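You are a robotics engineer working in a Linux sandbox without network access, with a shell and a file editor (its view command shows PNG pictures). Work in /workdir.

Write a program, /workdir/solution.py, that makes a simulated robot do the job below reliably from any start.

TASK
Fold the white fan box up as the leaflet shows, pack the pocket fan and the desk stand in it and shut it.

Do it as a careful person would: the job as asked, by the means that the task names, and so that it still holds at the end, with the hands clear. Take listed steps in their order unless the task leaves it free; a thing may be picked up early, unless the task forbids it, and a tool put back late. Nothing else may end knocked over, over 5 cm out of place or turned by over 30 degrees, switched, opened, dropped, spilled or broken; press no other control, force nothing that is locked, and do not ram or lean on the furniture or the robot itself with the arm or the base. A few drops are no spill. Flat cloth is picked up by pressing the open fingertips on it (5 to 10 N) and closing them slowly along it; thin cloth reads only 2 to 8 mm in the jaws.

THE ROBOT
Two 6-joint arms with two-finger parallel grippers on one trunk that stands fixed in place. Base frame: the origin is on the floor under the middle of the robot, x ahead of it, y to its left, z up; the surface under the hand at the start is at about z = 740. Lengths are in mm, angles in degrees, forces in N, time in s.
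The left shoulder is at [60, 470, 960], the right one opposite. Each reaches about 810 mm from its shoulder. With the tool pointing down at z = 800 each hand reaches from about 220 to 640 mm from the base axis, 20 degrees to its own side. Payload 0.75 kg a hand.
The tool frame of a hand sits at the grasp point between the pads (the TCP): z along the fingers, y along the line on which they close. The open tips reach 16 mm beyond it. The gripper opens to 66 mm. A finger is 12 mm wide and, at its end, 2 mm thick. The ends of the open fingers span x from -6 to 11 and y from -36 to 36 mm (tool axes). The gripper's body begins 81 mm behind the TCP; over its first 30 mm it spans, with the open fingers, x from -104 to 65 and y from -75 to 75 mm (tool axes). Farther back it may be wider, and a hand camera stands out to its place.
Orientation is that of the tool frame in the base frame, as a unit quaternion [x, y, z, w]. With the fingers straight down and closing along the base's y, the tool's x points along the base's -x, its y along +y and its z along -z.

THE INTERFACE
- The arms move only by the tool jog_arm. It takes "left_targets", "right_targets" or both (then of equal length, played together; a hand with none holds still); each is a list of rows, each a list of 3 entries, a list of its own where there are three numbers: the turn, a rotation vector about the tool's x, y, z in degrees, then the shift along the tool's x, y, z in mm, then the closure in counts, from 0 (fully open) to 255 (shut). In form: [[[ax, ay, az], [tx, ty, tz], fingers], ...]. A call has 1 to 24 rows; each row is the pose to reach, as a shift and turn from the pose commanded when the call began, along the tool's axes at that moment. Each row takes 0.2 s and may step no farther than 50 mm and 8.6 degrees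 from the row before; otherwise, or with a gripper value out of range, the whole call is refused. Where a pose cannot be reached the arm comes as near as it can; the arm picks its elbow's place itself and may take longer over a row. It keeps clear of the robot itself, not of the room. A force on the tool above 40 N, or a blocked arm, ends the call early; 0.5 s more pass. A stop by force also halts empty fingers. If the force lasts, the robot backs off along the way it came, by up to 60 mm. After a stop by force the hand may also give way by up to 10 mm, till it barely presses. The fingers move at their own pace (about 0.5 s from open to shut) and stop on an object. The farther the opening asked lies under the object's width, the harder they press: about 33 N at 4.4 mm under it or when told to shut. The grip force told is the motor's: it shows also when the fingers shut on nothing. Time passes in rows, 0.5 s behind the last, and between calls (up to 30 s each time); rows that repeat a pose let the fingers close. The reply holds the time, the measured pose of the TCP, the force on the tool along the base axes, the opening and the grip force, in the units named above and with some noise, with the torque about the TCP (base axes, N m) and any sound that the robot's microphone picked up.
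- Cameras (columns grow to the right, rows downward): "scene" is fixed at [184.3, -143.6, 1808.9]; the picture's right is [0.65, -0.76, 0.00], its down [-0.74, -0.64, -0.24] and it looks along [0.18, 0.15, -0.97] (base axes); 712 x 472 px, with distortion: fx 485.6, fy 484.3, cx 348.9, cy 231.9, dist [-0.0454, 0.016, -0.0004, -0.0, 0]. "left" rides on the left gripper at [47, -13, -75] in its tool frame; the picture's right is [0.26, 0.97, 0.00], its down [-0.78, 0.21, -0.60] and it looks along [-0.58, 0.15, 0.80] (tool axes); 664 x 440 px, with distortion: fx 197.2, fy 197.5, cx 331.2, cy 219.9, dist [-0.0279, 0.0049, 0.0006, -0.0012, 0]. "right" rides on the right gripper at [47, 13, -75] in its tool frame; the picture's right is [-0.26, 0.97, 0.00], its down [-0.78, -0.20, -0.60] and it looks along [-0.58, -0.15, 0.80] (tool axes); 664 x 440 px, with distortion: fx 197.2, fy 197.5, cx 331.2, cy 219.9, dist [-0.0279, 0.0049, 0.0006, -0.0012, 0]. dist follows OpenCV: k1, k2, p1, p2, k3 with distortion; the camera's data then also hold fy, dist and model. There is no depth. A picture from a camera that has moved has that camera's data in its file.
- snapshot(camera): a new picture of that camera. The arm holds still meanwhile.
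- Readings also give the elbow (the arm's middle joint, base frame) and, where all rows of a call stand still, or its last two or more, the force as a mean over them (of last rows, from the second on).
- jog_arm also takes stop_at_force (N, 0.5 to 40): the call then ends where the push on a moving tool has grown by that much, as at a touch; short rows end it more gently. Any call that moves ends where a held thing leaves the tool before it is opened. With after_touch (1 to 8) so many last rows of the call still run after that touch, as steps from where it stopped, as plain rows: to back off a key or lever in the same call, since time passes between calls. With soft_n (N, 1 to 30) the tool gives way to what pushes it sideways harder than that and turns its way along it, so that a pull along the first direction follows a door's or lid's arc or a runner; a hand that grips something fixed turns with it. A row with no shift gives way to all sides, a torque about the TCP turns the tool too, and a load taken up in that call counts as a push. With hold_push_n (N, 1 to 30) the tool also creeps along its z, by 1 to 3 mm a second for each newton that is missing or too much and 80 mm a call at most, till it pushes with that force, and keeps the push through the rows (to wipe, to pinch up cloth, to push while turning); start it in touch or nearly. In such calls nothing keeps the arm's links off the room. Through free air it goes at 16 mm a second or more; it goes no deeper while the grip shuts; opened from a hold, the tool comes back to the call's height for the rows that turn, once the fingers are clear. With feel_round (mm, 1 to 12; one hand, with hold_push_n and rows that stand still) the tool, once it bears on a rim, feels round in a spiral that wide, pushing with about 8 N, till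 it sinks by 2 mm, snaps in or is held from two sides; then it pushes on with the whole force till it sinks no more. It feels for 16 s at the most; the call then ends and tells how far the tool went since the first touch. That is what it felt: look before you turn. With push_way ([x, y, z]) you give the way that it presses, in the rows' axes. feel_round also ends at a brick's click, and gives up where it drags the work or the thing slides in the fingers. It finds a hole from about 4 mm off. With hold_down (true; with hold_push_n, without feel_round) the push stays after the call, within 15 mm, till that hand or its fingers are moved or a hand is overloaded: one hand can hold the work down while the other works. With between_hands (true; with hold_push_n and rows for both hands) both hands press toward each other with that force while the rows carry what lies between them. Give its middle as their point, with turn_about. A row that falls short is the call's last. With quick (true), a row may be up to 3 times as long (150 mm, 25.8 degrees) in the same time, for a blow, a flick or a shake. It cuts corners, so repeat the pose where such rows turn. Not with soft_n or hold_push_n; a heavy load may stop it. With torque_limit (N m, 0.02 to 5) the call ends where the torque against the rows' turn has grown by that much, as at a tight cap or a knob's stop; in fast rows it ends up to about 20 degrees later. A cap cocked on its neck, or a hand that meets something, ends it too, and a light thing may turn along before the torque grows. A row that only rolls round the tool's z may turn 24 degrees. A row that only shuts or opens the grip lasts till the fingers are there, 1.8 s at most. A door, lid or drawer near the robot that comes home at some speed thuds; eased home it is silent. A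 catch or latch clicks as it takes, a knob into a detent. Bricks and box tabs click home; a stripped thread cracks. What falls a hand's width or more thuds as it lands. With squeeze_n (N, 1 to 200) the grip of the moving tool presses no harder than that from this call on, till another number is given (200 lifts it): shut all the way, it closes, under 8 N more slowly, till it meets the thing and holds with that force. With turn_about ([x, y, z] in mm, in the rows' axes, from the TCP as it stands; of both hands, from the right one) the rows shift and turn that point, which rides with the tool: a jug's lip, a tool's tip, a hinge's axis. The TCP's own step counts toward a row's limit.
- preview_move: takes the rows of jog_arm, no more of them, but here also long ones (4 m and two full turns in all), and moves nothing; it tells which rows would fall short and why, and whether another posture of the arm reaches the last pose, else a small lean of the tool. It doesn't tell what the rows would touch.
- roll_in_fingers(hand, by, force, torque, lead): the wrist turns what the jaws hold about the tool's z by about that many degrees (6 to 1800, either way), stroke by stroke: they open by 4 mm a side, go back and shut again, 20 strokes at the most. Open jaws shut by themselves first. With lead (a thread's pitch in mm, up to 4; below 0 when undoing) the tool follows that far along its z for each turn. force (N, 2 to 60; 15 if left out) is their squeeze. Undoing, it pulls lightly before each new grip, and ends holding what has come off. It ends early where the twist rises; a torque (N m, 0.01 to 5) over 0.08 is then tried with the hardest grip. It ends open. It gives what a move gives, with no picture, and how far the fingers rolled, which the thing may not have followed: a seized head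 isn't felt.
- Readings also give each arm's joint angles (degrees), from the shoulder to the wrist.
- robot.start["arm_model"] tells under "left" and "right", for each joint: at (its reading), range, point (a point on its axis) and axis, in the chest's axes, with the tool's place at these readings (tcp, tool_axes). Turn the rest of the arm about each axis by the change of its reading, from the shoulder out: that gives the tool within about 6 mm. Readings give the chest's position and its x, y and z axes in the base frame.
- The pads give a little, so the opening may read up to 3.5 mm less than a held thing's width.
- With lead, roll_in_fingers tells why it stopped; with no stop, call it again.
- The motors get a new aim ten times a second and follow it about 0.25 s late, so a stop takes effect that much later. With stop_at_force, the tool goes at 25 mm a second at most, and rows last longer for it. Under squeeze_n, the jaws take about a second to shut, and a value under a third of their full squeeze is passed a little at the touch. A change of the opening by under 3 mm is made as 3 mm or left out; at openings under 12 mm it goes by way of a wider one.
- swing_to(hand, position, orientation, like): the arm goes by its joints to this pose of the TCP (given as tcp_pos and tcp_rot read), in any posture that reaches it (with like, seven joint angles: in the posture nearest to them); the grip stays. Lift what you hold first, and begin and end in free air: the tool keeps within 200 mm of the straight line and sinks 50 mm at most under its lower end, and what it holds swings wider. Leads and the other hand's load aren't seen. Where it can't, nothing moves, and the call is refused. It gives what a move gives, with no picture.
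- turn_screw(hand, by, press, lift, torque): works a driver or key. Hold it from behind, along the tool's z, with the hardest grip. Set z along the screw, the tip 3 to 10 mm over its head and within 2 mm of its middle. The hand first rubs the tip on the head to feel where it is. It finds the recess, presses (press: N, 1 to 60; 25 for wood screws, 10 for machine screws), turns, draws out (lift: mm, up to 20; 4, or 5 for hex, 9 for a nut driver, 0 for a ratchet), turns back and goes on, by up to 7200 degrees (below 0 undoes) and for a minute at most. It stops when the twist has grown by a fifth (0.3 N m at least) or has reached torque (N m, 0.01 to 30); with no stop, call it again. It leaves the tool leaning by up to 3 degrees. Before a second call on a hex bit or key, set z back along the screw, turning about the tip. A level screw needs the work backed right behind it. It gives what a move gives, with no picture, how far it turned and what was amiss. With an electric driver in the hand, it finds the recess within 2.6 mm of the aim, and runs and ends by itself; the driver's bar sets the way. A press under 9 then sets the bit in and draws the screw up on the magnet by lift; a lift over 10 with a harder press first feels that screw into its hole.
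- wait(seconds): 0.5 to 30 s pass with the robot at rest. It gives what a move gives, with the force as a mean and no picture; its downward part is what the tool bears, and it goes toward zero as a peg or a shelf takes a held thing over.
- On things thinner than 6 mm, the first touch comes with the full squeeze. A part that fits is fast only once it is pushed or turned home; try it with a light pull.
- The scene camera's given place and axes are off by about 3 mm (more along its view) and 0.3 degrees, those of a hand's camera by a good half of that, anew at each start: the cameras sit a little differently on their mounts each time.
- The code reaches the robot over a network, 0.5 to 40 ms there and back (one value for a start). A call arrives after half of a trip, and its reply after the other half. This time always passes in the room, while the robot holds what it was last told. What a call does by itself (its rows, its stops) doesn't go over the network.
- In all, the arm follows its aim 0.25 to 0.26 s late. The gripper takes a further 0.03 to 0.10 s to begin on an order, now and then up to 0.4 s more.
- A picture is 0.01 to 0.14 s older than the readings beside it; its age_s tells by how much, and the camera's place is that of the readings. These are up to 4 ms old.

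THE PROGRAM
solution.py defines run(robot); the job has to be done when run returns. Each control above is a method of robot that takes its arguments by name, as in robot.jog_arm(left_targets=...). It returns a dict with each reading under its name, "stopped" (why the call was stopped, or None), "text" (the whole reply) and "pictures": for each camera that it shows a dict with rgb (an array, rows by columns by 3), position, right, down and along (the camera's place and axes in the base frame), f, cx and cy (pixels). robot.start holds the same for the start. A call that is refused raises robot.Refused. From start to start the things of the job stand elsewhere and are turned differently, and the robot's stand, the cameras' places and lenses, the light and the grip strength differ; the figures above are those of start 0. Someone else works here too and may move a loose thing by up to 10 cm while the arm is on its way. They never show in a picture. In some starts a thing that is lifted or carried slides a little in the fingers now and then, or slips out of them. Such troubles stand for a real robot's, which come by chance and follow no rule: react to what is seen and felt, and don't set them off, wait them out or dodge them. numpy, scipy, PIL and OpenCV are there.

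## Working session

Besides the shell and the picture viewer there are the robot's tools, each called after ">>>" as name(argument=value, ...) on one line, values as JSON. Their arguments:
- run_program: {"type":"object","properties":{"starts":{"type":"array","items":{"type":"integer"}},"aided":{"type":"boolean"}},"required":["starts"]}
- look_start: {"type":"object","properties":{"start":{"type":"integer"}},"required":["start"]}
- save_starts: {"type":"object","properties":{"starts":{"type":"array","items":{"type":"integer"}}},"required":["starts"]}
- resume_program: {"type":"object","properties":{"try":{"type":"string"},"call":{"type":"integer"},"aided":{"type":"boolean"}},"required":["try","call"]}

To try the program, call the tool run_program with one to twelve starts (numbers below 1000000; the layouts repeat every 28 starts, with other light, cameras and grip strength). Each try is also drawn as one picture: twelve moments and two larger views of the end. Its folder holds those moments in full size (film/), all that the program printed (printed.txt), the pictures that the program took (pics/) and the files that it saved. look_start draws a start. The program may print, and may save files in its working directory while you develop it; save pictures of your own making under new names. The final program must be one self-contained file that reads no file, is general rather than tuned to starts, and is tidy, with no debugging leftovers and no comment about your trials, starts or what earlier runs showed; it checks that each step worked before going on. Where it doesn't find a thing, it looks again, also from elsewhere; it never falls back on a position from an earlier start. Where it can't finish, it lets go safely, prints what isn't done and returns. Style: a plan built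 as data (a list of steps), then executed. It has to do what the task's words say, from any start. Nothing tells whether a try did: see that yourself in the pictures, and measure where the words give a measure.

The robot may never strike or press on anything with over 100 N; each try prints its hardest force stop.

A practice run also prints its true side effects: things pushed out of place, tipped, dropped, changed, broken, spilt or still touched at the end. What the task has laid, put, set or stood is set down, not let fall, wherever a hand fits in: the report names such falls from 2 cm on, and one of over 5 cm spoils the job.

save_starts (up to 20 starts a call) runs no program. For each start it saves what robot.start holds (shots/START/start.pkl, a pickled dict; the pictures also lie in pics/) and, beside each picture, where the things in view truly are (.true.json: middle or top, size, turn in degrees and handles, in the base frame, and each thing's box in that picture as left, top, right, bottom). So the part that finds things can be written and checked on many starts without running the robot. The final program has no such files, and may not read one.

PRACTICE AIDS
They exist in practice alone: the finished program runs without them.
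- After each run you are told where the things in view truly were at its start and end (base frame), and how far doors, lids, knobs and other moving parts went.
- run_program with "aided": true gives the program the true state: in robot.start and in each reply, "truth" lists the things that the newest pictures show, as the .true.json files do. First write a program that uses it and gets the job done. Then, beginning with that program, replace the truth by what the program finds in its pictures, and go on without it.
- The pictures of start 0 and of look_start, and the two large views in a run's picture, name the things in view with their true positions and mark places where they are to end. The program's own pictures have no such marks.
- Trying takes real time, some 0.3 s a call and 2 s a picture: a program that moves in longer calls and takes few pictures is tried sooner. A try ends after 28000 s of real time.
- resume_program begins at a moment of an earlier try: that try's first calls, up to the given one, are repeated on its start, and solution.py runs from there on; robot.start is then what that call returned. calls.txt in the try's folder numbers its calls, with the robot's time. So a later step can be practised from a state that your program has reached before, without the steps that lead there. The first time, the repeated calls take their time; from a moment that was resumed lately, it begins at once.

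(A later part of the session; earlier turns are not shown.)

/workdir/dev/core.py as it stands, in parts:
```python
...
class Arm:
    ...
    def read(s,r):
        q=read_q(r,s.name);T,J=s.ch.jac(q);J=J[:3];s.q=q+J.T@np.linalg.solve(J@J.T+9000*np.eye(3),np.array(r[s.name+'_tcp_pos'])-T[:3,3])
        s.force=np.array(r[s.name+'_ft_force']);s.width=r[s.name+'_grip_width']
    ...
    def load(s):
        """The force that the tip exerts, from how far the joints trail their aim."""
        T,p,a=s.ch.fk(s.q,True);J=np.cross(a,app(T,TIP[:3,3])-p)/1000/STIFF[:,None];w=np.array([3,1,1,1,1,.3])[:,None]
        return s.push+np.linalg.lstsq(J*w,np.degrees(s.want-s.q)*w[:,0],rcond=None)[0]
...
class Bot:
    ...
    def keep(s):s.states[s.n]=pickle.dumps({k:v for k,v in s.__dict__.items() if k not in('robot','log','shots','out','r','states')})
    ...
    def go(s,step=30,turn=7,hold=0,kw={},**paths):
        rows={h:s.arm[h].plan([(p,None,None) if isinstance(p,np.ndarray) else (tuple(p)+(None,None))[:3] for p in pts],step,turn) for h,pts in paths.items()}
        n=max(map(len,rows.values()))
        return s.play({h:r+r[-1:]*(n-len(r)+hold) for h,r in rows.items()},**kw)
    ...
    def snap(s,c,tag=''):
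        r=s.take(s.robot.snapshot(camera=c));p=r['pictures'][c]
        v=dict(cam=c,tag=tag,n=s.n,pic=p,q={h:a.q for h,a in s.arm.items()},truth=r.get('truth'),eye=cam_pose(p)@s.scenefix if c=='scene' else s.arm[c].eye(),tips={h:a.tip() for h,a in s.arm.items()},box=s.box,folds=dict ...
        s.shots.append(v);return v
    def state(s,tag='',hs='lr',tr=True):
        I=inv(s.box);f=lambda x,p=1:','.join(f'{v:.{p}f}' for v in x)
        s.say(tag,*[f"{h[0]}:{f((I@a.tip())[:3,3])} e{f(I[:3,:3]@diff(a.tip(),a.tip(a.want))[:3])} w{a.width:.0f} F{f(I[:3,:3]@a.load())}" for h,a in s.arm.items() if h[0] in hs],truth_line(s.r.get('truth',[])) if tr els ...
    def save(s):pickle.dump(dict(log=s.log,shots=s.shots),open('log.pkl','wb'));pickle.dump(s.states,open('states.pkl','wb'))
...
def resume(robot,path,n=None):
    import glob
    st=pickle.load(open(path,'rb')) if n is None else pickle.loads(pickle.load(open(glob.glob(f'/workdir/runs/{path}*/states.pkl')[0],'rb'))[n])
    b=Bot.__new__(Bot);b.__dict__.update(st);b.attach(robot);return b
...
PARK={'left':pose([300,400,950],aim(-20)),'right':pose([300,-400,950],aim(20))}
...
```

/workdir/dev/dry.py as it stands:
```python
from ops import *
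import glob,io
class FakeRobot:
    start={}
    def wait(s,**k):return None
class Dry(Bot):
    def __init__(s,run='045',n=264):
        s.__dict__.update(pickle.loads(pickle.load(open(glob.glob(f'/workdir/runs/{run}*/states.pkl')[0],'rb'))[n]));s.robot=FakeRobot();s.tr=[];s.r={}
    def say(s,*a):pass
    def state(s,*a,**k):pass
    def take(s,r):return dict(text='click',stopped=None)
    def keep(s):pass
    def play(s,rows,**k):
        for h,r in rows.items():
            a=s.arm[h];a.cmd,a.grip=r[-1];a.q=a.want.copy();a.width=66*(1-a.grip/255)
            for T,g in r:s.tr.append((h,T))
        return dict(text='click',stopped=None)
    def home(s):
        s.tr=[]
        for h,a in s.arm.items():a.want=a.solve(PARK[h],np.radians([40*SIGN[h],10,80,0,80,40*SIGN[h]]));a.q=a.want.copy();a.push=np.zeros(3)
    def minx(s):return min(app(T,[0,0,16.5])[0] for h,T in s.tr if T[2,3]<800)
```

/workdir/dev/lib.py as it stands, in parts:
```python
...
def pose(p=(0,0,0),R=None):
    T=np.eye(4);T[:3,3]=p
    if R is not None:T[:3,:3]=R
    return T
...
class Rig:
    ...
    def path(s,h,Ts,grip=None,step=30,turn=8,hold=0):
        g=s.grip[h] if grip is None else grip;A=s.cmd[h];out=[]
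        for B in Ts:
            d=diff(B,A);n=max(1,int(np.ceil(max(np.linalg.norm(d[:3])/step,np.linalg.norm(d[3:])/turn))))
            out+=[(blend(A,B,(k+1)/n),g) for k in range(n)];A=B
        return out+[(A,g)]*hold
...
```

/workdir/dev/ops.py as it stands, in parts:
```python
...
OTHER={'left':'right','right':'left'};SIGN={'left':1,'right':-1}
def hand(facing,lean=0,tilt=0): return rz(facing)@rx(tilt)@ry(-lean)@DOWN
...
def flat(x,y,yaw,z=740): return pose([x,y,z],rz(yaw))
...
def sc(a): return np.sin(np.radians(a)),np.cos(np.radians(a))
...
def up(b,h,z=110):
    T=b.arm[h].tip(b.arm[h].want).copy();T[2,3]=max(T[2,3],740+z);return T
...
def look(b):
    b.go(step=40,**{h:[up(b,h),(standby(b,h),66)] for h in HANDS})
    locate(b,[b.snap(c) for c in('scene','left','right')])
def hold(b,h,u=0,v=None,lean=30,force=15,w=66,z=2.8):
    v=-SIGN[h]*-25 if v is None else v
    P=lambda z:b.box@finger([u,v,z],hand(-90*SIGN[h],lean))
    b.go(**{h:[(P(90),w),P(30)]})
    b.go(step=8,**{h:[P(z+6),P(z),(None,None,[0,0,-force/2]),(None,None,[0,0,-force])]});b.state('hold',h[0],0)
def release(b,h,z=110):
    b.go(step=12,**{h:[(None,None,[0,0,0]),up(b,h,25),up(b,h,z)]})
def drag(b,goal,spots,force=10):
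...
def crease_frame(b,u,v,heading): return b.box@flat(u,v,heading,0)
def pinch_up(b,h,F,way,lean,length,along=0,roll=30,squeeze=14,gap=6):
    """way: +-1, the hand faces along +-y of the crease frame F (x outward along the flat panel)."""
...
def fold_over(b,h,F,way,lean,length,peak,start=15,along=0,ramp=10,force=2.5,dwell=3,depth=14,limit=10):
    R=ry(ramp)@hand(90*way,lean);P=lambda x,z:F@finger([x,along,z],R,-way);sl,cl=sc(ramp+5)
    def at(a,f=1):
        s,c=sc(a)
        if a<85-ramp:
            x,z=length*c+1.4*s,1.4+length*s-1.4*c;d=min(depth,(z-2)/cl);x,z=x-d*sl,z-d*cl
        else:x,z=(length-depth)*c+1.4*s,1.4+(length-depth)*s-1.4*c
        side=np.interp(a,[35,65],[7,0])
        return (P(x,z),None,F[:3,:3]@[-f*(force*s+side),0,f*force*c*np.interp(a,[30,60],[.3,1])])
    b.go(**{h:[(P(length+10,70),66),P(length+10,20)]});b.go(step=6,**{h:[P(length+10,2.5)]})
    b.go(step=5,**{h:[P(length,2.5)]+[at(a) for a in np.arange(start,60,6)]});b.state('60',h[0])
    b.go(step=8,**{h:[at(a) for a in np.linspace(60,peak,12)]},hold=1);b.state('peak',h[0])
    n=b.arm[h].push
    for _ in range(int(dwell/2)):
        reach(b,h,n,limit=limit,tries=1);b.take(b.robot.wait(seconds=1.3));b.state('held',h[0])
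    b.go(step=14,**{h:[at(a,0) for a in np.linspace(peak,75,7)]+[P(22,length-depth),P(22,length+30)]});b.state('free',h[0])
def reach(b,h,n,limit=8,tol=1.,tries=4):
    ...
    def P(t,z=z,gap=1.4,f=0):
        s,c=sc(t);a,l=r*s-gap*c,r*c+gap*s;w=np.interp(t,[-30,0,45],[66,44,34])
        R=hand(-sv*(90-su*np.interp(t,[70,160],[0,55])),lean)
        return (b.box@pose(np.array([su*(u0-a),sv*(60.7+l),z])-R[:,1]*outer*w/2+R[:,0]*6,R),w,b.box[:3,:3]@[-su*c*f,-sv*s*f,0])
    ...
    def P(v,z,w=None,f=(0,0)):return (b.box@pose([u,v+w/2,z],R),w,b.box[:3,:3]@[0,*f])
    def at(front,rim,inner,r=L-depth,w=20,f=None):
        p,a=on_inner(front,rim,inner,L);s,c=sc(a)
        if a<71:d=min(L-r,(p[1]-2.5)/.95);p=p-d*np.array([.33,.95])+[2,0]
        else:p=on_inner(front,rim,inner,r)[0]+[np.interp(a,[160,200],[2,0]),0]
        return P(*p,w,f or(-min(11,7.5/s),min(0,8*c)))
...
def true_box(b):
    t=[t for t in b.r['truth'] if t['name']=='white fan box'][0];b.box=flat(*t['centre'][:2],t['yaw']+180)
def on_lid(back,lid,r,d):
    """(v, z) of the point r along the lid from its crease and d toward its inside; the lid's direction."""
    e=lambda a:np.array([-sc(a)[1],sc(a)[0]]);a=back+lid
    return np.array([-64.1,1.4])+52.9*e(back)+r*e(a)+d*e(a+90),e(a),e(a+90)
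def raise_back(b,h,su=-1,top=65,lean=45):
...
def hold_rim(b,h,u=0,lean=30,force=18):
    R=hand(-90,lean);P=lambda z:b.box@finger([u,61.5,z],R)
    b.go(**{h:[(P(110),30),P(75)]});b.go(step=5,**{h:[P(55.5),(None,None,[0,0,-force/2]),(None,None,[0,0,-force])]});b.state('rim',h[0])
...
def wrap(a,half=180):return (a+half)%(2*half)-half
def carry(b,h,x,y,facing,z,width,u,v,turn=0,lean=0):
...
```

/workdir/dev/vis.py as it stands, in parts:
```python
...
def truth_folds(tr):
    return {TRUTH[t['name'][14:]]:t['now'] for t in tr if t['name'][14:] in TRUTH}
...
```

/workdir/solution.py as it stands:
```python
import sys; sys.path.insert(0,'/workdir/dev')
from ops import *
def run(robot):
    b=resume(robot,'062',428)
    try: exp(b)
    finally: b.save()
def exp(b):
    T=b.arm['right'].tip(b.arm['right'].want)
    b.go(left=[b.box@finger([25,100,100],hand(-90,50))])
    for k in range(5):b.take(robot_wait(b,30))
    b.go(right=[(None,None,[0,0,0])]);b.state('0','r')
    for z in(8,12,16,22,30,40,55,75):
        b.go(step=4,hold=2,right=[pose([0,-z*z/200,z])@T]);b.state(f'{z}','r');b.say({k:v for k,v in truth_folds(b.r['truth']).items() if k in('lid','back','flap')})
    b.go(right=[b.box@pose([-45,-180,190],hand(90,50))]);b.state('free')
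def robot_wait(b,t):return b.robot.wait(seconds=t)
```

View /workdir/start0/pics/000_scene.png

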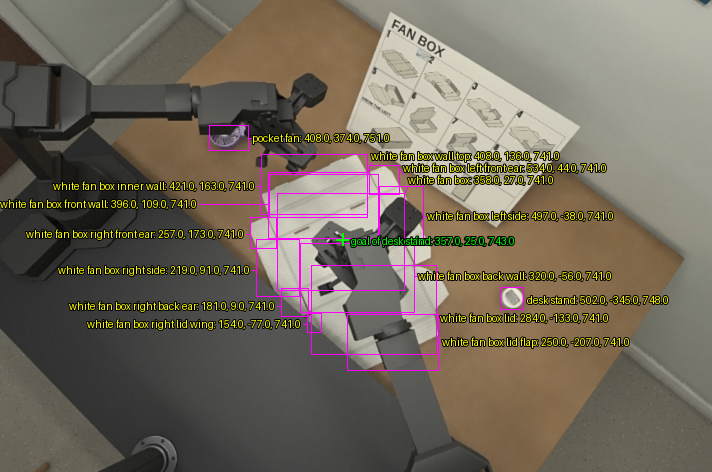

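```bash
cd /workdir; python3 -c "
import json
for t in json.load(open('shots/21/pics/000_scene.true.json')): print(t)
" | cut -c1-330; cat runs/063_start21/printed.txt | head -30; cat runs/062_start21/out.txt | cut -c1-220
```

```text
time_s
things
415 rim l:26.7,57.6,58.5 e1.7,1.3,-0.0 w30 F-2.4,0.7,-17.7 | 434,33,741 y0 back=29 front=90 inner=99 Fbe=85 Fw=100 Fs=90 flap=100 Nbe=87 Nw=97 Ns=89 rim=80
416 s0 r:-46.4,-219.4,50.6 e-1.4,-0.5,0.1 w30 F1.4,1.6,-2.0 | 434,33,741 y0
417 s2 l:26.8,58.0,58.4 e1.8,1.7,-0.1 w30 F-1.5,-0.2,-17.8 r:-44.5,-67.6,138.9 e0.5,1.7,1.2 w30 F-1.5,1.4,0.3 | 434,33,742 y0 back=85 Fbe=89 lid=7 Nbe=89
418 s3 l:26.8,58.0,58.4 e1.8,1.7,-0.1 w30 F-1.5,-0.2,-17.8 r:-40.7,-14.4,118.9 e4.3,-1.9,0.8 w30 F-3.4,2.1,-2.7 | 434,33,742 y0 back=90 lid=37
419 s55 l:26.7,58.0,58.4 e1.7,1.7,-0.1 w30 F-1.3,-0.4,-18.0 r:-41.0,2.4,101.6 e4.0,-1.0,0.3 w30 F-4.7,-1.5,-1.9 | 434,33,741 y0 lid=56
420 s62 l:26.8,58.6,58.4 e1.8,2.3,-0.1 w30 F-0.8,-1.3,-18.5 r:-40.4,7.2,96.0 e4.6,-1.9,3.7 w30 F0.3,7.2,-6.8 | 435,33,742 y0 Fbe=91 lid=61 Nbe=91
421 s68 l:26.8,58.2,58.4 e1.8,1.9,-0.1 w30 F-0.9,-0.9,-18.2 r:-40.9,11.6,84.8 e4.2,-1.5,0.9 w30 F-2.3,1.8,-3.5 | 435,33,741 y0 lid=71 flap=102
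423 s74 l:27.1,58.6,57.7 e2.1,2.3,-0.8 w30 F-1.6,-0.5,-17.3 r:-40.6,14.3,75.1 e4.4,-1.9,-0.2 w30 F-2.8,1.1,-2.9 | 435,33,741 y0 lid=79 flap=100
424 off l:25.3,150.2,87.3 e0.3,0.2,-2.7 w30 F-1.0,1.1,3.9 r:-41.1,14.8,74.2 e3.9,-1.5,-1.1 w30 F-3.6,-0.8,-1.8 | 434,33,741 y0
425 s90 r:-43.5,22.5,57.1 e1.5,2.5,6.0 w30 F-1.5,-3.3,-4.5 | 434,33,741 y0 lid=93
427 f8 r:-45.1,24.8,56.9 e-0.1,4.8,5.8 w30 F-1.5,-5.1,-8.3 | 434,33,741 y0
428 f14 r:-45.2,24.9,56.7 e-0.2,4.9,5.6 w30 F-2.0,-6.2,-13.8 | 434,33,741 y0
430 free l:24.1,150.4,88.3 e-0.9,0.4,-1.7 w30 F1.0,-0.5,1.2 r:-43.6,-150.7,165.0 e1.4,3.2,-0.4 w30 F-4.2,-6.1,3.3 | 434,33,741 y0 back=51 Fbe=87 lid=54 Nbe=87
431 later l:23.8,150.4,89.8 e-1.2,0.4,-0.2 w30 F2.3,-1.7,-1.1 r:-45.6,-151.5,165.8 e-0.6,2.3,0.4 w30 F-0.7,-2.4,0.4 | 434,33,741 y0
```

View /workdir/runs/063_start21/film.png

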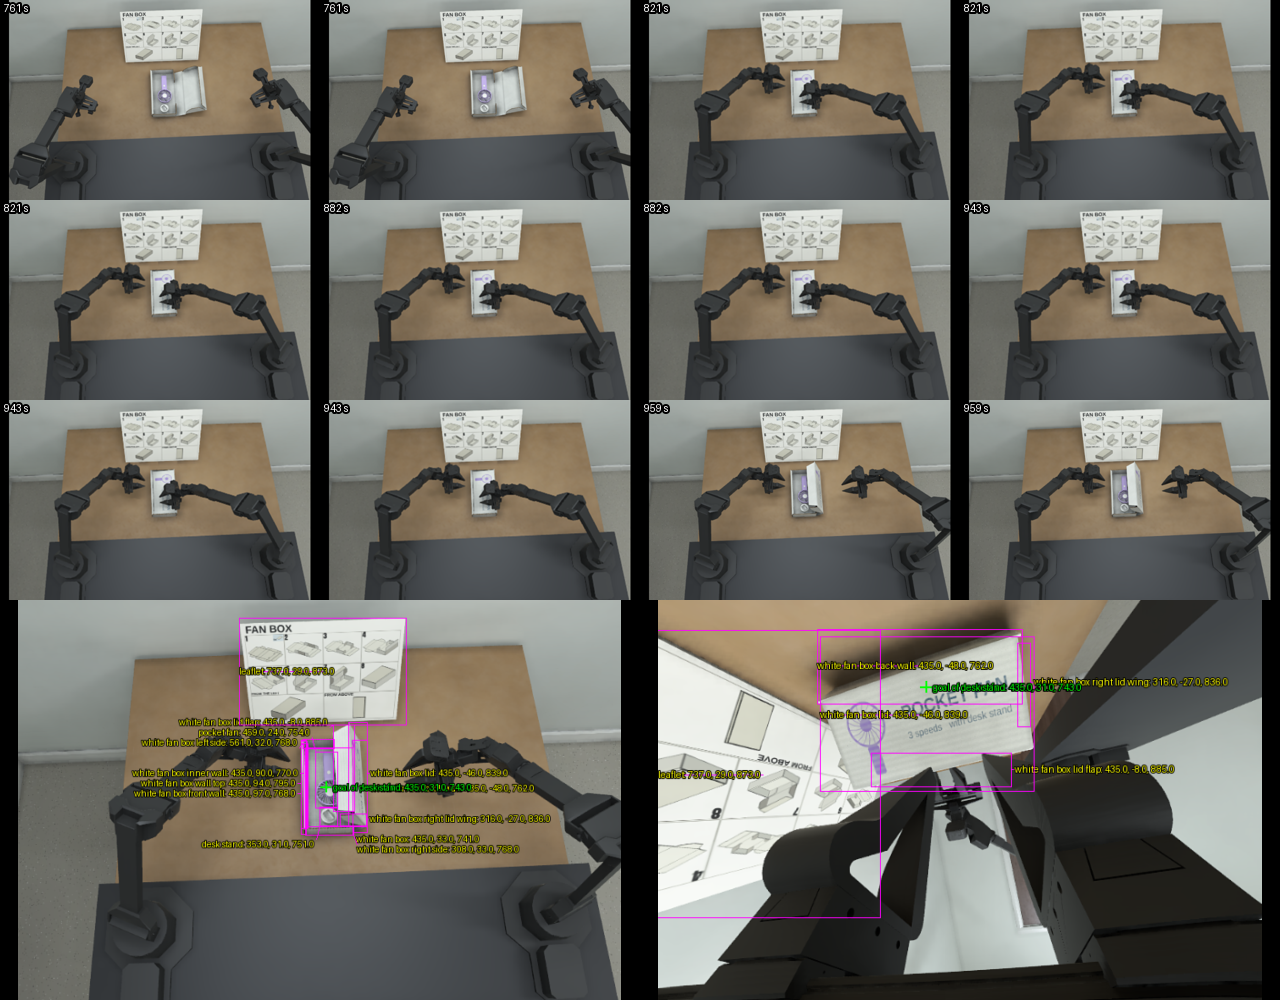

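```bash
cd /workdir; python3 -c "
import json
for t in json.load(open('shots/21/pics/000_scene.true.json'))['things']: print(t)
" | cut -c1-330; tail -30 runs/063_start21/calls.txt | cut -c1-200 | tail -4
```

```text
{'name': 'white fan box', 'centre': [393.0, 94.0, 741.0], 'size': [253.0, 128.0, 3.0], 'yaw': -178.0, 'tilt': 0, 'foot_top_z': [740.0, 743.0], 'box': [308, 189, 371, 296]}
{'name': 'pocket fan', 'centre': [329.0, 394.0, 751.0], 'size': [160.0, 76.0, 22.0], 'yaw': 43.0, 'tilt': 0, 'foot_top_z': [740.0, 762.0], 'box': [181, 244, 237, 302]}
{'name': 'white fan box inside', 'top': [393.0, 93.0, 743.0], 'size': [226.0, 91.0], 'yaw': -178.0}
{'name': 'desk stand', 'centre': [471.0, -259.0, 748.0], 'size': [46.0, 46.0, 17.0], 'yaw': -125.0, 'tilt': 0, 'foot_top_z': [740.0, 757.0], 'box': [476, 193, 497, 213]}
{'name': 'white fan box inner wall', 'centre': [388.0, 244.0, 741.0], 'handles': [[388.0, 262.0, 741.0]], 'moves': 'turns', 'axis': [1.0, 0.03, 0.0], 'pivot': [389.0, 218.0, 741.0], 'now': -0.0, 'shut_open': [90.0, 0.0], 'box': [260, 195, 287, 297]}
{'name': 'white fan box wall top', 'centre': [389.0, 215.0, 741.0], 'moves': 'turns', 'axis': [1.0, 0.03, 0.0], 'pivot': [389.0, 211.0, 741.0], 'now': -0.0, 'shut_open': [90.0, 0.0], 'box': [283, 195, 290, 297]}
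{'name': 'white fan box front wall', 'centre': [390.0, 185.0, 741.0], 'moves': 'turns', 'axis': [1.0, 0.03, 0.0], 'pivot': [391.0, 158.0, 741.0], 'now': -0.0, 'shut_open': [90.0, 0.0], 'box': [285, 193, 314, 299]}
{'name': 'white fan box left front ear', 'centre': [543.0, 189.0, 741.0], 'handles': [[532.0, 212.0, 741.0]], 'moves': 'turns', 'axis': [1.0, 0.03, 0.0], 'pivot': [545.0, 160.0, 741.0], 'now': -0.0, 'shut_open': [90.0, 0.0], 'box': [284, 174, 310, 194]}
{'name': 'white fan box right back ear', 'centre': [243.0, -1.0, 741.0], 'handles': [[248.0, -23.0, 741.0]], 'moves': 'turns', 'axis': [-1.0, -0.03, 0.0], 'pivot': [242.0, 29.0, 741.0], 'now': 0.0, 'shut_open': [90.0, 0.0], 'box': [370, 291, 397, 314]}
{'name': 'white fan box right lid wing', 'centre': [258.0, -90.0, 741.0], 'handles': [[241.0, -103.0, 741.0]], 'moves': 'turns', 'axis': [-0.03, 1.0, 0.0], 'pivot': [277.0, -86.0, 741.0], 'now': 0.0, 'shut_open': [90.0, 0.0], 'box': [397, 284, 443, 306]}
{'name': 'white fan box back wall', 'centre': [396.0, 4.0, 741.0], 'moves': 'turns', 'axis': [-1.0, -0.03, 0.0], 'pivot': [395.0, 30.0, 741.0], 'now': -0.0, 'shut_open': [90.0, 0.0], 'box': [361, 188, 395, 292]}
{'name': 'white fan box right side', 'centre': [240.0, 89.0, 741.0], 'moves': 'turns', 'axis': [-0.03, 1.0, 0.0], 'pivot': [267.0, 90.0, 741.0], 'now': 0.0, 'shut_open': [90.0, 0.0], 'box': [315, 292, 371, 319]}
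{'name': 'white fan box lid', 'centre': [399.0, -82.0, 741.0], 'moves': 'turns', 'axis': [-1.0, -0.03, 0.0], 'pivot': [397.0, -23.0, 741.0], 'now': -0.0, 'shut_open': [90.0, 0.0], 'box': [384, 188, 447, 289]}
{'name': 'white fan box left side', 'centre': [546.0, 99.0, 741.0], 'moves': 'turns', 'axis': [0.03, -1.0, 0.0], 'pivot': [520.0, 98.0, 741.0], 'now': 0.0, 'shut_open': [90.0, 0.0], 'box': [308, 169, 361, 193]}
{'name': 'white fan box lid flap', 'centre': [402.0, -163.0, 741.0], 'handles': [[402.0, -178.0, 741.0]], 'moves': 'turns', 'axis': [-1.0, -0.03, 0.0], 'pivot': [401.0, -141.0, 741.0], 'now': -0.0, 'shut_open': [90.0, 0.0], 'box': [441, 189, 465, 282]}
{'name': 'white fan box right front ear', 'centre': [237.0, 179.0, 741.0], 'handles': [[241.0, 202.0, 741.0]], 'moves': 'turns', 'axis': [1.0, 0.03, 0.0], 'pivot': [238.0, 150.0, 741.0], 'now': -0.0, 'shut_open': [90.0, 0.0], 'box': [289, 297, 316, 319]}
441 953.3 s jog_arm
442 955.2 s jog_arm
443 957.4 s jog_arm
444 959.4 s jog_arm
```

```bash
cd /workdir; for r in 052 053 059 061; do echo == $r; cat runs/${r}_start21/solution.py | tail -n +3; cat runs/${r}_start21/out.txt | cut -c1-170; done
```

```text
== 052
def run(robot):
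    b=resume(robot,'051',351)
    try: exp(b)
    finally: b.save()
def panel(b,F,way,L):
    Fr=crease_frame(b,*F);ok,Fr=pinch_up(b,'right',Fr,way,15,L,roll=30);fold_over(b,'right',Fr,way,15,L,174,dwell=4,limit=8)
    b.go(right=[up(b,'right')]);b.snap('scene')
def exp(b):
    panel(b,(-122,-191,180),-1,45)
354 down r:-145.4,-185.3,4.3 e-1.2,-0.1,-0.1 w66 F0.9,0.1,-5.7 | 437,38,741 y0 front=90 inner=99 Fbe=85 Ffe=90 Fs=90 flap=99 Nbe=87 Ns=89 rim=80
355 edge r:-145.4,-183.9,3.9 e-11.1,1.3,-0.6 w66 F22.4,2.4,-13.2 | 437,38,741 y0
355 edge off [11.1 -0.5 -0. ]
357 sq r:-135.1,-188.2,3.1 e10.1,-3.0,0.4 w49 F-6.9,2.4,-16.8 | 437,38,741 y0
359 held r:-140.7,-175.7,17.4 e0.4,9.5,1.0 w45 F7.0,-8.7,-6.9 | 437,38,741 y0 flap=120 Nw=4
361 free r:-153.5,-183.7,72.7 e0.1,1.5,1.1 w66 F0.7,-0.9,-0.4 | 437,38,741 y0 flap=99
364 60 r:-118.5,-182.6,36.6 e4.5,2.6,4.5 w66 F2.0,-0.3,-2.0 | 437,38,741 y0
365 peak r:-72.1,-186.3,11.3 e-1.9,-1.1,-2.0 w66 F0.4,-0.6,-0.5 | 437,38,741 y0
367 held r:-71.1,-185.4,11.3 e-0.9,-0.2,-2.0 w66 F-1.3,-2.1,2.3 | 437,38,741 y0
369 held r:-69.7,-184.0,12.3 e0.5,1.2,-1.0 w66 F-2.5,-3.3,3.8 | 437,38,741 y0
370 free r:-123.2,-184.0,82.1 e-0.3,1.2,-0.1 w66 F0.1,-1.6,1.3 | 437,38,741 y0
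== 053
def run(robot):
    b=resume(robot,'051',331)
    try: exp(b)
    finally: b.save()
def panel(b,F,way,L):
    Fr=crease_frame(b,*F);ok,Fr=pinch_up(b,'right',Fr,way,15,L,roll=34);fold_over(b,'right',Fr,way,15,L,174,dwell=4,limit=8)
    b.go(right=[up(b,'right')]);b.snap('scene')
def exp(b):
    panel(b,(-122,-191,180),-1,45)
    panel(b,(0,-235.2,-90),1,44.5)
    release(b,'left');look(b)
337 down r:-139.4,-186.0,2.8 e0.7,-0.8,-0.1 w65 F-1.1,1.2,-6.8 | 435,37,741 y-1 front=90 inner=99 Fbe=85 Ffe=90 Fs=90 Nbe=87 Ns=89 rim=80
338 edge r:-138.7,-185.7,2.7 e1.3,-0.4,-0.2 w49 F2.0,1.0,-5.8 | 435,37,741 y-1
340 sq r:-138.6,-185.8,2.7 e0.2,-0.6,-0.5 w49 F-0.6,0.8,-19.8 | 436,37,741 y-1
342 held r:-135.8,-184.9,16.7 e-2.1,0.3,-1.0 w42 F5.2,0.5,-18.5 | 436,37,741 y-1 Nw=37
344 free r:-138.6,-184.1,72.0 e0.8,1.1,0.4 w66 F-0.9,-1.3,0.8 | 436,37,741 y-1 Nw=17
347 60 r:-114.8,-183.0,32.6 e-3.0,2.3,0.5 w66 F7.6,-1.3,-0.2 | 436,37,741 y-1 Nw=48
348 peak r:-58.9,-182.7,14.2 e0.2,2.5,0.9 w66 F-1.7,-4.3,0.2 | 436,37,741 y-1 Nw=172
349 held r:-58.7,-182.6,14.2 e0.4,2.7,0.9 w66 F-2.0,-4.5,0.6 | 436,37,741 y-1
350 held r:-58.7,-182.5,13.9 e0.4,2.7,0.6 w66 F-1.3,-3.4,-0.1 | 436,37,741 y-1
351 free r:-112.0,-183.8,81.5 e-0.3,1.4,-0.8 w66 F-1.1,-3.4,3.5 | 436,37,741 y-1 Nw=99
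358 down r:7.0,-252.2,2.9 e1.2,0.6,-0.0 w66 F-2.1,-1.4,-4.2 | 436,37,741 y-1
359 edge r:7.4,-254.3,2.8 e1.7,-1.6,-0.1 w48 F-1.1,4.5,-5.3 | 436,37,741 y-1
361 sq r:6.9,-258.2,3.0 e1.1,-3.8,-0.3 w41 F-1.8,2.9,-19.3 | 436,37,741 y-1
363 held r:7.2,-252.2,16.5 e1.4,-2.9,-1.1 w41 F0.8,7.0,-17.0 | 436,37,741 y-1 flap=37
365 free r:5.6,-253.1,72.2 e-0.2,2.2,0.6 w66 F0.4,-1.8,-0.8 | 436,37,741 y-1 flap=17
368 60 r:9.1,-236.9,27.9 e3.3,-12.1,-3.8 w66 F-2.2,13.1,1.8 | 436,37,741 y-1 Fw=100 lid=2 flap=34
369 peak r:13.0,-179.1,12.8 e7.2,-6.3,-0.4 w66 F-6.4,2.8,0.5 | 436,38,741 y0 lid=-0 flap=172
370 held r:13.1,-179.0,12.7 e7.3,-6.2,-0.5 w66 F-6.7,2.6,0.8 | 436,38,741 y0
371 held r:13.1,-179.0,12.7 e7.3,-6.2,-0.5 w66 F-6.7,2.6,0.8 | 436,38,741 y0
372 free r:5.3,-224.9,81.5 e-0.5,0.1,-0.2 w66 F-0.3,-0.5,0.5 | 436,38,741 y0 flap=99
379 locate 3 3 [ 3.1 -1.5  0.5] res [ 5.3 12.5  9.9] box [434.8  36.3] -0.1 | 436,38,741 y0
== 059
def run(robot):
    b=resume(robot,'053',379)
    try: exp(b)
    finally: b.save()
def exp(b):
    T={t['name']:t for t in b.r['truth']}
    hold(b,'left',50,5,lean=20,force=18,w=20)
    raise_back(b,'right');release(b,'left');b.go(right=[PARK['right']]);b.snap('scene');true_box(b);a=truth_folds(b.r['truth'])['back']
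    f=T['pocket fan'];c=app(flat(*f['centre'][:2],f['yaw']),[12,0,0]);fa=wrap(f['yaw']+20,90)-20;s=np.cos(np.radians(fa-f['yaw']))
    carry(b,'left',*c[:2],fa,6,30,28+12*s,-7);b.go(left=[PARK['left']])
    carry(b,'right',*T['desk stand']['centre'][:2],20,5,46,-86,-7);b.snap('scene');true_box(b)
    hold_rim(b,'left');shut(b,'right',a)
381 hold l:49.9,0.1,4.1 e-0.1,0.7,-0.7 w21 F-0.1,-0.2,-17.8 
383 b0 r:-117.5,-157.6,21.1 e2.2,5.4,4.7 w28 F1.1,-2.3,-2.5 | 437,37,741 y0 front=90 inner=99 Fbe=85 Fw=100 Fs=90 flap=123 Nbe=87 Nw=99 Ns=89 rim=80
384 b1 r:-113.5,-157.1,19.5 e6.2,5.9,3.1 w2 F-5.3,-9.0,4.6 | 437,37,741 y0 Nw=97
387 b2 r:-115.1,-91.9,92.4 e4.5,0.4,-4.9 w2 F-5.2,-2.5,7.5 | 435,33,742 y0 back=63 Fbe=88 lid=2 Nw=98
390 b3 r:-107.3,-128.5,158.5 e0.7,0.5,-0.5 w28 F-0.7,-0.8,0.8 | 435,33,741 y0 back=29 Fbe=85 lid=-0 flap=100
395 p0 l:-98.4,369.7,4.1 e-2.2,0.5,-1.9 w64 F-0.0,2.2,5.2 | 434,33,741 y0
396 p1 l:-98.6,371.5,3.1 e-2.3,2.3,-2.9 w29 F-1.8,-1.1,8.8 | 434,33,741 y0
== 061
def run(robot):
    b=resume(robot,'060',403)
    try: exp(b)
    finally: b.save()
def exp(b):
    T={t['name']:t for t in b.r['truth']};true_box(b);a=29
    carry(b,'right',*T['desk stand']['centre'][:2],20,5,46,-86,-7);b.snap('scene');true_box(b)
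    hold_rim(b,'left');shut(b,'right',a)
405 p0 r:78.7,-314.6,6.0 e1.7,-0.6,1.0 w66 F-0.6,0.2,-0.5 | 434,33,741 y0 back=29 front=90 inner=99 Fbe=85 Fw=100 Fs=90 flap=100 Nbe=87 Nw=97 Ns=89 rim=80
406 p1 r:78.0,-314.2,5.6 e1.0,-0.2,0.6 w43 F-1.0,-0.3,0.3 | 434,33,741 y0
408 p2 r:-87.1,-6.2,83.1 e-1.0,0.8,3.1 w43 F1.3,0.4,-2.1 | 434,33,741 y0
409 p3 r:-87.2,-7.6,8.0 e-1.2,-0.6,0.0 w43 F1.6,1.7,-5.2 | 434,33,741 y0
412 [('pocket fan', [462.0, 26.0, 754.0], -1.0, 0), ('desk stand', [350.0, 31.0, 751.0], -144.0, 0)]
415 rim l:2.5,58.4,61.7 e2.5,0.3,1.3 w61 F-2.0,1.1,-17.6 | 435,32,741 y0
416 s0 r:0.5,-218.7,50.1 e0.5,0.5,-0.7 w30 F-0.6,-0.0,0.4 | 435,32,741 y0
417 s2 l:2.7,58.1,61.6 e2.7,0.0,1.2 w61 F-2.0,1.0,-17.4 r:2.0,-68.3,139.5 e2.0,1.4,1.4 w30 F-3.5,-0.3,0.9 | 435,32,742 y0 back=85 Fbe=89 lid=7 Nbe=89
418 s3 l:2.7,58.0,61.6 e2.7,-0.1,1.2 w61 F-2.0,1.1,-17.3 r:4.3,-15.5,119.9 e4.3,-2.6,1.5 w30 F-1.8,4.8,-3.2 | 435,32,741 y0 back=90 lid=36
419 s55 l:2.7,58.0,61.6 e2.7,-0.1,1.2 w61 F-2.0,1.1,-17.3 r:4.2,1.9,103.3 e4.2,-1.1,1.6 w30 F-3.7,1.1,-2.5 | 435,32,741 y0 lid=54
420 s65 l:3.0,59.2,60.4 e3.0,1.1,0.0 w62 F-1.7,-0.3,-17.1 r:4.2,9.5,90.6 e4.2,-1.3,2.1 w30 F-3.1,1.4,-2.9 | 435,32,741 y0 lid=66
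422 s72 l:3.6,60.5,60.1 e3.7,2.4,-0.3 w60 F-1.4,-2.0,-17.8 r:6.4,11.6,88.2 e6.4,-3.3,9.7 w30 F2.4,11.6,-11.3 | 437,33,741 y0 Fbe=97 Nbe=97
423 s79 l:6.2,63.2,60.1 e6.2,5.1,-0.3 w59 F-2.0,-4.6,-18.6 r:9.7,15.1,88.3 e9.7,-2.7,20.1 w31 F6.9,19.7,-19.1 | 439,35,742 y0 inner=95 Fbe=110 Nbe=110 rim=84
424 off l:0.2,151.3,87.9 e0.2,1.3,-2.1 w59 F-2.7,1.2,2.5 r:12.0,19.4,88.3 e12.1,1.6,20.1 w30 F-2.3,5.3,-12.1 | 443,41,741 y1 Fbe=102 lid=67 Nbe=102
425 s90 r:14.2,25.9,88.4 e14.2,6.2,37.0 w30 F3.1,11.8,-21.5 | 445,48,741 y0 Fbe=98 Nbe=98
427 f8 r:14.5,26.3,88.4 e14.5,6.7,37.0 w30 F3.2,9.8,-26.4 | 445,48,741 y0
428 f14 r:14.7,26.3,88.3 e14.7,6.7,36.8 w30 F2.4,8.8,-32.0 | 445,48,741 y0 inner=91 rim=88
429 >> stopped in row 2 (right hand): the force on the tool passed its limit at 40 N (the readings are from after the stop); the commanded pose is now the measured one
429 f20 r:14.5,26.9,88.2 e0.0,0.0,0.0 w30 F0.0,0.0,0.0 | 445,49,741 y0 Fbe=95 Nbe=95
431 free l:-0.1,152.0,88.1 e0.2,-0.2,0.2 w59 F-0.1,0.2,0.1 r:-1.0,-154.4,164.0 e-1.0,-0.2,-1.7 w30 F0.2,-0.3,1.2 | 445,49,741 y0 back=50 Fbe=87 lid=38 Nbe=87
432 later l:0.4,151.8,88.2 e0.7,-0.5,0.3 w59 F-0.5,0.5,0.4 r:-2.3,-154.9,164.8 e-2.3,-0.7,-0.9 w30 F3.2,2.4,-0.8 | 445,49,741 y0
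```

```bash
cd /workdir; python3 - <<'E'
s=open('dev/ops.py').read()
s=s.replace("b.go(step=14,**{h:[at(a,0) for a in np.linspace(peak,75,7)]+[P(22,length-depth),P(22,length+30)]})","x=max(22,length*sc(.575*peak-6)[1]+12);b.go(step=14,**{h:[at(a,0) for a in np.linspace(peak,75,7)]+[P(x,length-depth),P(x,length+30)]})")
open('dev/ops.py','w').write(s)
E
cat > solution.py <<'E'
import sys; sys.path.insert(0,'/workdir/dev')
from ops import *
def run(robot):
    b=resume(robot,'053',351)
    try: exp(b)
    finally: b.save()
def exp(b):
    Fr=crease_frame(b,0,-235.2,-90);ok,Fr=pinch_up(b,'right',Fr,1,15,44.5,roll=34);fold_over(b,'right',Fr,1,15,44.5,112,dwell=4,limit=12)
    b.go(right=[up(b,'right')]);release(b,'left');look(b);true_box(b)
    drag(b,flat(385,-10,0),dict(left=(0,10),right=(0,-170)));look(b);true_box(b)
    T={t['name']:t for t in b.r['truth']}
    hold(b,'left',50,5,lean=20,force=18,w=20)
    raise_back(b,'right',lean=35);release(b,'left');b.go(right=[PARK['right']]);b.snap('scene');true_box(b);a=truth_folds(b.r['truth'])['back']
    f=T['pocket fan'];c=app(flat(*f['centre'][:2],f['yaw']),[12,0,0]);fa=wrap(f['yaw']+20,90)-20;s=np.cos(np.radians(fa-f['yaw']))
    carry(b,'left',*c[:2],fa,7,30,28+12*s,-7,lean=18);b.go(left=[PARK['left']])
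    carry(b,'right',*T['desk stand']['centre'][:2],20,5,46,-86,-7);b.snap('scene');true_box(b);b.keep();b.state('end')
E
```

```text
(no output)
```

>>> resume_program(try="053_start21", call=351, aided=true)

```text
start 21: the program ran to its end; ended at 770 s after 71 calls; force stops 0; side effects: none; picture: runs/064_start21/film.png
truly, at the start (base frame, mm): white fan box middle [393.0, 94.0, 741.0], turned -178.0 degrees; pocket fan middle [329.0, 394.0, 751.0], turned 43.0 degrees; white fan box inside top [393.0, 93.0, 743.0], turned -178.0 degrees; desk stand middle [471.0, -259.0, 748.0], turned -125.0 degrees; white fan box inner wall middle [388.0, 244.0, 741.0], turned to -0.0 degrees (shut 90.0, open 0.0); white fan box wall top middle [389.0, 215.0, 741.0], turned to -0.0 degrees (shut 90.0, open 0.0); white fan box front wall middle [390.0, 185.0, 741.0], turned to -0.0 degrees (shut 90.0, open 0.0); white fan box left front ear middle [543.0, 189.0, 741.0], turned to -0.0 degrees (shut 90.0, open 0.0); white fan box right back ear middle [243.0, -1.0, 741.0], turned to 0.0 degrees (shut 90.0, open 0.0); white fan box right lid wing middle [258.0, -90.0, 741.0], turned to 0.0 degrees (shut 90.0, open 0.0); white fan box back wall middle [396.0, 4.0, 741.0], turned to -0.0 degrees (shut 90.0, open 0.0); white fan box right side middle [240.0, 89.0, 741.0], turned to 0.0 degrees (shut 90.0, open 0.0); white fan box lid middle [399.0, -82.0, 741.0], turned to -0.0 degrees (shut 90.0, open 0.0); white fan box left side middle [546.0, 99.0, 741.0], turned to 0.0 degrees (shut 90.0, open 0.0); white fan box lid flap middle [402.0, -163.0, 741.0], turned to -0.0 degrees (shut 90.0, open 0.0); white fan box right front ear middle [237.0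, 179.0, 741.0], turned to -0.0 degrees (shut 90.0, open 0.0)
truly, at the end (base frame, mm): white fan box middle [374.0, 2.0, 741.0], turned -173.0 degrees; pocket fan middle [405.0, 2.0, 754.0], turned 4.0 degrees; white fan box inside top [375.0, 0.0, 743.0], turned -173.0 degrees; desk stand middle [303.0, -24.0, 751.0], turned -123.0 degrees; white fan box lid flap middle [401.0, -227.0, 824.0], turned to 51.7 degrees (shut 90.0, open 0.0); white fan box right lid wing middle [275.0, -175.0, 801.0], turned to 98.6 degrees (shut 90.0, open 0.0); white fan box lid middle [394.0, -165.0, 782.0], turned to -1.8 degrees (shut 90.0, open 0.0); white fan box left lid wing middle [511.0, -148.0, 801.0], turned to 99.4 degrees (shut 90.0, open 0.0); white fan box wall top middle [367.0, 63.0, 795.0], turned to 80.4 degrees (shut 90.0, open 0.0); white fan box right back ear middle [284.0, -75.0, 769.0], turned to 80.6 degrees (shut 90.0, open 0.0); white fan box front wall middle [367.0, 66.0, 768.0], turned to 89.5 degrees (shut 90.0, open 0.0); white fan box back wall middle [385.0, -86.0, 752.0], turned to 22.3 degrees (shut 90.0, open 0.0); white fan box inner wall middle [368.0, 59.0, 770.0], turned to 98.7 degrees (shut 90.0, open 0.0); white fan box right side middle [248.0, -13.0, 768.0], turned to 88.7 degrees (shut 90.0, open 0.0); white fan box left back ear middle [478.0, -50.0, 768.0], turned to 85.0 degrees (shut 90.0, open 0.0)
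truly, parts that move: white fan box inner wall turns from 90 (shut) to 0 (open) degrees: -0 at the start, -0 to 109.5 on the way, 98.7 at the end; white fan box wall top turns from 90 (shut) to 0 (open) degrees: -0 at the start, -0 to 97.4 on the way, 80.4 at the end; white fan box front wall turns from 90 (shut) to 0 (open) degrees: -0 at the start, -0.1 to 90.6 on the way, 89.5 at the end; white fan box left front ear turns from 90 (shut) to 0 (open) degrees: -0 at the start, -62.9 to 149 on the way, 89.6 at the end; white fan box right back ear turns from 90 (shut) to 0 (open) degrees: 0 at the start, -29.1 to 151.3 on the way, 80.6 at the end; white fan box right lid wing turns from 90 (shut) to 0 (open) degrees: 0 at the start, 0 to 172 on the way, 98.6 at the end; white fan box back wall turns from 90 (shut) to 0 (open) degrees: -0 at the start, -0.3 to 64.1 on the way, 22.3 at the end; white fan box right side turns from 90 (shut) to 0 (open) degrees: 0 at the start, 0 to 147.1 on the way, 88.7 at the end
```

```bash
cd /workdir; dev/o 3 -3
```

```text
runs/064_start21
357 down r:6.6,-253.0,2.7 e0.9,-0.2,-0.2 w66 F-1.4,-0.5,-4.9 | 436,37,741 y-1 front=90 inner=99 Fbe=85 Ffe=90 Fs=90 Nbe=87 Nfe=90 Ns=89 rim=80
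358 edge r:7.3,-254.4,2.6 e1.6,-1.7,-0.3 w48 F-1.2,4.4,-5.1 | 436,37,741 y-1
360 sq r:6.9,-258.6,3.2 e1.1,-4.1,-0.1 w40 F-1.0,3.3,-20.5 | 436,37,741 y-1
362 held r:7.2,-252.4,16.5 e1.4,-3.0,-1.1 w40 F0.7,7.3,-16.4 | 436,37,741 y-1 flap=36
364 free r:5.6,-254.0,71.6 e-0.2,1.2,0.1 w66 F-1.0,-1.7,0.9 | 436,37,741 y-1 flap=17
367 60 r:9.0,-236.7,28.4 e3.2,-11.9,-3.3 w66 F-1.1,13.6,0.5 | 436,37,741 y-1 lid=2 flap=34
368 peak r:11.5,-205.3,33.9 e5.7,-12.4,-3.6 w66 F-3.5,10.4,0.3 | 436,38,741 y-1 Fw=100 lid=-0 flap=83
370 held r:11.6,-200.8,34.7 e5.8,-7.9,-2.7 w66 F-5.0,11.3,0.4 | 436,38,741 y-1 flap=93
372 held r:11.2,-198.7,35.3 e5.4,-5.8,-2.1 w66 F-5.5,12.7,-0.2 | 436,38,741 y-1 flap=98
373 free r:6.9,-239.0,82.0 e1.1,-0.7,0.2 w66 F-0.6,0.5,-0.0 | 436,38,741 y-1 flap=53
379 locate 3 3 [2.6 0.7 0.8] res [2.4 3.1 7.9] box [434.4  38.4] 0.3 | 436,38,742 y0 Nw=99
381 hold l:4.9,-6.6,21.7 e4.9,-10.7,17.9 w21 F-2.2,3.6,-18.5 r:-2.6,-171.9,3.0 e-2.6,-7.8,-0.8 w19 F6.2,8.7,-17.0 
382 dragged l:-55.1,-62.4,21.5 e1.0,-13.7,17.7 w21 F-10.0,-1.8,-18.0 r:-53.4,-226.9,3.3 e2.7,-10.0,-0.5 w20 F-8.5,1.3,-14.2 | 390,-14,742 y-1
388 locate 3 3 [ 5.6 -5.4 -0.6] res [ 4.8 14.5  9.8] box [390. -16.] -0.6 | 389,-15,742 y-1
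390 hold l:49.3,-0.8,4.3 e-0.7,-0.2,-0.5 w21 F-0.8,1.2,-17.4 
392 b0 r:-119.6,-162.8,14.9 e0.1,0.2,-1.5 w28 F-1.0,-4.4,6.6 | 390,-15,741 y-1
393 b1 r:-119.1,-162.2,14.3 e0.5,0.8,-2.1 w2 F-2.0,-5.5,8.5 | 390,-15,741 y-1
396 b2 r:-119.3,-92.3,95.6 e0.4,-0.0,-1.8 w2 F-0.7,1.6,3.3 | 390,-15,741 y-1 back=64 Fbe=88
399 b3 r:-107.6,-129.7,159.4 e0.4,-0.7,0.4 w28 F0.1,0.3,-0.0 | 390,-15,741 y-1 back=29 Fbe=85
404 p0 l:-60.3,416.9,5.8 e-0.8,0.7,-1.2 w64 F0.2,0.5,2.7 | 390,-15,741 y-1
405 p1 l:-61.4,417.2,4.6 e-1.9,1.0,-2.5 w29 F0.5,-0.3,6.7 | 390,-15,741 y-1
407 p2 l:41.5,-5.8,77.7 e1.6,1.1,-2.3 w29 F-1.1,0.4,1.3 | 390,-15,741 y-1
408 p3 l:40.1,-4.2,8.4 e0.1,2.8,-1.6 w29 F1.0,-2.2,-4.5 | 390,-15,741 y-1
411 [('pocket fan', [418.0, -22.0, 754.0], -2.0, 0), ('desk stand', [511.0, -283.0, 748.0], -122.0, 0)]
414 p0 r:125.6,-266.4,5.4 e-0.1,-0.5,0.4 w66 F-1.3,-0.6,1.0 | 379,13,746 y2 tilt4 back=16 lid=-2
415 p1 r:123.8,-266.5,2.5 e-1.9,-0.7,-2.5 w44 F-1.6,-0.9,3.7 | 379,14,741 y2 back=18 flap=52
417 p2 r:-85.8,-5.6,80.3 e0.2,1.4,0.3 w44 F-0.3,-1.5,0.4 | 379,14,741 y2 back=22
418 p3 r:-86.9,0.6,15.4 e-0.9,7.6,7.4 w44 F0.7,-4.3,-7.3 | 379,14,741 y2 Nbe=81
421 [('pocket fan', [405.0, 2.0, 754.0], 4.0, 0), ('desk stand', [303.0, -24.0, 751.0], -123.0, 0)]
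422 end l:-27.6,403.5,211.9 e-2.7,-0.5,1.9 w44 F6.9,-0.6,-7.3 r:-119.9,-392.0,213.3 e2.6,-2.0,3.4 w60 F0.4,3.6,-6.4 | 374,2,741 y7
```

```bash
cd /workdir; cat >> dev/ops.py <<'E'
def unit(a):return np.array(sc(a)[::-1])
def lid_path(b,u,a=50,s=22):
    def P(A,T,w,f=(0,0)):return (b.box@pose([u,*(A+unit(T)*w/2)],rx(T)@hand(180)),w,b.box[:3,:3]@[0,*f])
    def push(back,lid,f=4,T=60,w=3):
        c,e,n=on_lid(back,lid,119.6,-1.4);el=180-back-lid
        return P(c-a*unit(min(el,T+71))-unit(T)*(w+2)*(el>T),T,w,(2,0) if back<45 else f*n)
    def pinch(el,phi,f=4,psi=None,w=None):
        c,e,n=on_lid(90,90-el,119.6,-1.4);d=a*e+s*unit(el-phi)
        return P(c-a*e,np.degrees(np.arctan2(d[1],d[0])) if psi is None else el+psi,w or min(66,np.hypot(*d)),f*n)
    return P,push,pinch
def shut1(b,h,start,u=-45):
    P,push,pinch=lid_path(b,u);T=push(start,0)[0];S=lambda v,z:(pose(b.box[:3,:3]@[0,v,z])@T,3)
    b.go(**{h:[S(-45,100),S(-45,0),S(-12,0)]});b.state('s0',h[0])
    b.go(step=10,**{h:[push(a,0) for a in np.linspace(start,90,9)]});b.state('s1')
    b.go(step=10,**{h:[push(90,a) for a in(10,20,30)]+[pinch(52,0,psi=8,w=3)]});b.state('s2')
def shut2(b,h,phi=55,u=-45):
    P,push,pinch=lid_path(b,u);o=OTHER[h]
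    b.go(step=5,**{h:[pinch(50,0,psi=8,w=66)]});b.state('open',h[0])
    b.go(turn=5,**{h:[pinch(44,0,psi=-4,w=66),pinch(36,phi)]});b.state('dip');b.snap('left')
    for el,p in((34,70),(32,82),(30,94),(28,106),(24,106),(20,106),(15,104)):
        b.go(step=4,hold=1,**{h:[pinch(el,p,f=6)]});b.state(f'{el},{p}')
        if el==24:b.snap('left')
    b.go(step=8,**{o:[(None,None,[0,0,0]),b.box@pose([60,72,66],hand(-90,50)),b.box@pose([60,150,90],hand(-90,50))]});b.state('off')
    b.go(step=5,**{h:[pinch(14,104,w=66),pinch(12,0,psi=8,w=66)]});b.state('let',h[0])
    b.go(step=4,**{h:[pinch(-3,0,psi=8,w=66,f=8)]});b.state('down',h[0])
    b.go(hold=3,**{h:[(None,None,[0,0,-16])]});b.state('f',h[0])
    release(b,h,120);b.state('free');b.take(b.robot.wait(seconds=10));b.state('later');b.snap('left');b.say(truth_folds(b.r['truth']))
E
cat > solution.py <<'E'
import sys; sys.path.insert(0,'/workdir/dev')
from ops import *
def run(robot):
    b=resume(robot,'064',422)
    try: exp(b)
    finally: b.save()
def exp(b):
    true_box(b);hold_rim(b,'left',u=60,lean=50);shut1(b,'right',22);shut2(b,'right')
E
cat > /tmp/d.py <<'E'
import sys; sys.path.insert(0,'/workdir/dev')
from dry import *
b=Dry('064',422);b.box=flat(374,2,7);b.snap=lambda *a:None;b.r={'truth':[]}
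hold_rim(b,'left',u=60,lean=50);shut1(b,'right',22);print(np.degrees(b.arm['right'].q));shut2(b,'right');print(np.degrees(b.arm['right'].q))
E
ulimit -v 2500000; export OMP_NUM_THREADS=1; timeout 100 python3 /tmp/d.py
```

```text
Traceback (most recent call last):
  File "/tmp/d.py", line 4, in <module>
    hold_rim(b,'left',u=60,lean=50);shut1(b,'right',22);print(np.degrees(b.arm['right'].q));shut2(b,'right');print(np.degrees(b.arm['right'].q))
                                    ~~~~~^^^^^^^^^^^^^^
  File "/workdir/dev/ops.py", line 202, in shut1
    b.go(**{h:[S(-45,100),S(-45,0),S(-12,0)]});b.state('s0',h[0])
    ~~~~^^^^^^^^^^^^^^^^^^^^^^^^^^^^^^^^^^^^^^
  File "/workdir/dev/core.py", line 83, in go
    rows={h:s.arm[h].plan([(p,None,None) if isinstance(p,np.ndarray) else (tuple(p)+(None,None))[:3] for p in pts],step,turn) for h,pts in paths.items()}
            ~~~~~~~~~~~~~^^^^^^^^^^^^^^^^^^^^^^^^^^^^^^^^^^^^^^^^^^^^^^^^^^^^^^^^^^^^^^^^^^^^^^^^^^^^^^^^^^^^^^^^^^^^^^^^^^^^
  File "/workdir/dev/core.py", line 39, in plan
    q1=s.solve(blend(A,B,k),q);dq=np.degrees(q1-q);way=np.clip(way+dq/.06,-1,1);q=q1
  File "/workdir/dev/core.py", line 20, in solve
    if e>1 or q[2]<np.radians(14) or (q<s.ch.lim[:,0]+.04).any() or (q>s.ch.lim[:,1]-.04).any():raise Unreachable(f'{s.name} {T[:3,3]} q={np.degrees(q)} e={e:.1f}')
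                                                                                                ^^^^^^^^^^^^^^^^^^^^^^^^^^^^^^^^^^^^^^^^^^^^^^^^^^^^^^^^^^^^^^^^^^^^
core.Unreachable: right [ 337.4 -297.7  894.9] q=[   7.5   -9.2  147.7   78.6   40.2 -175.9] e=4.2
```

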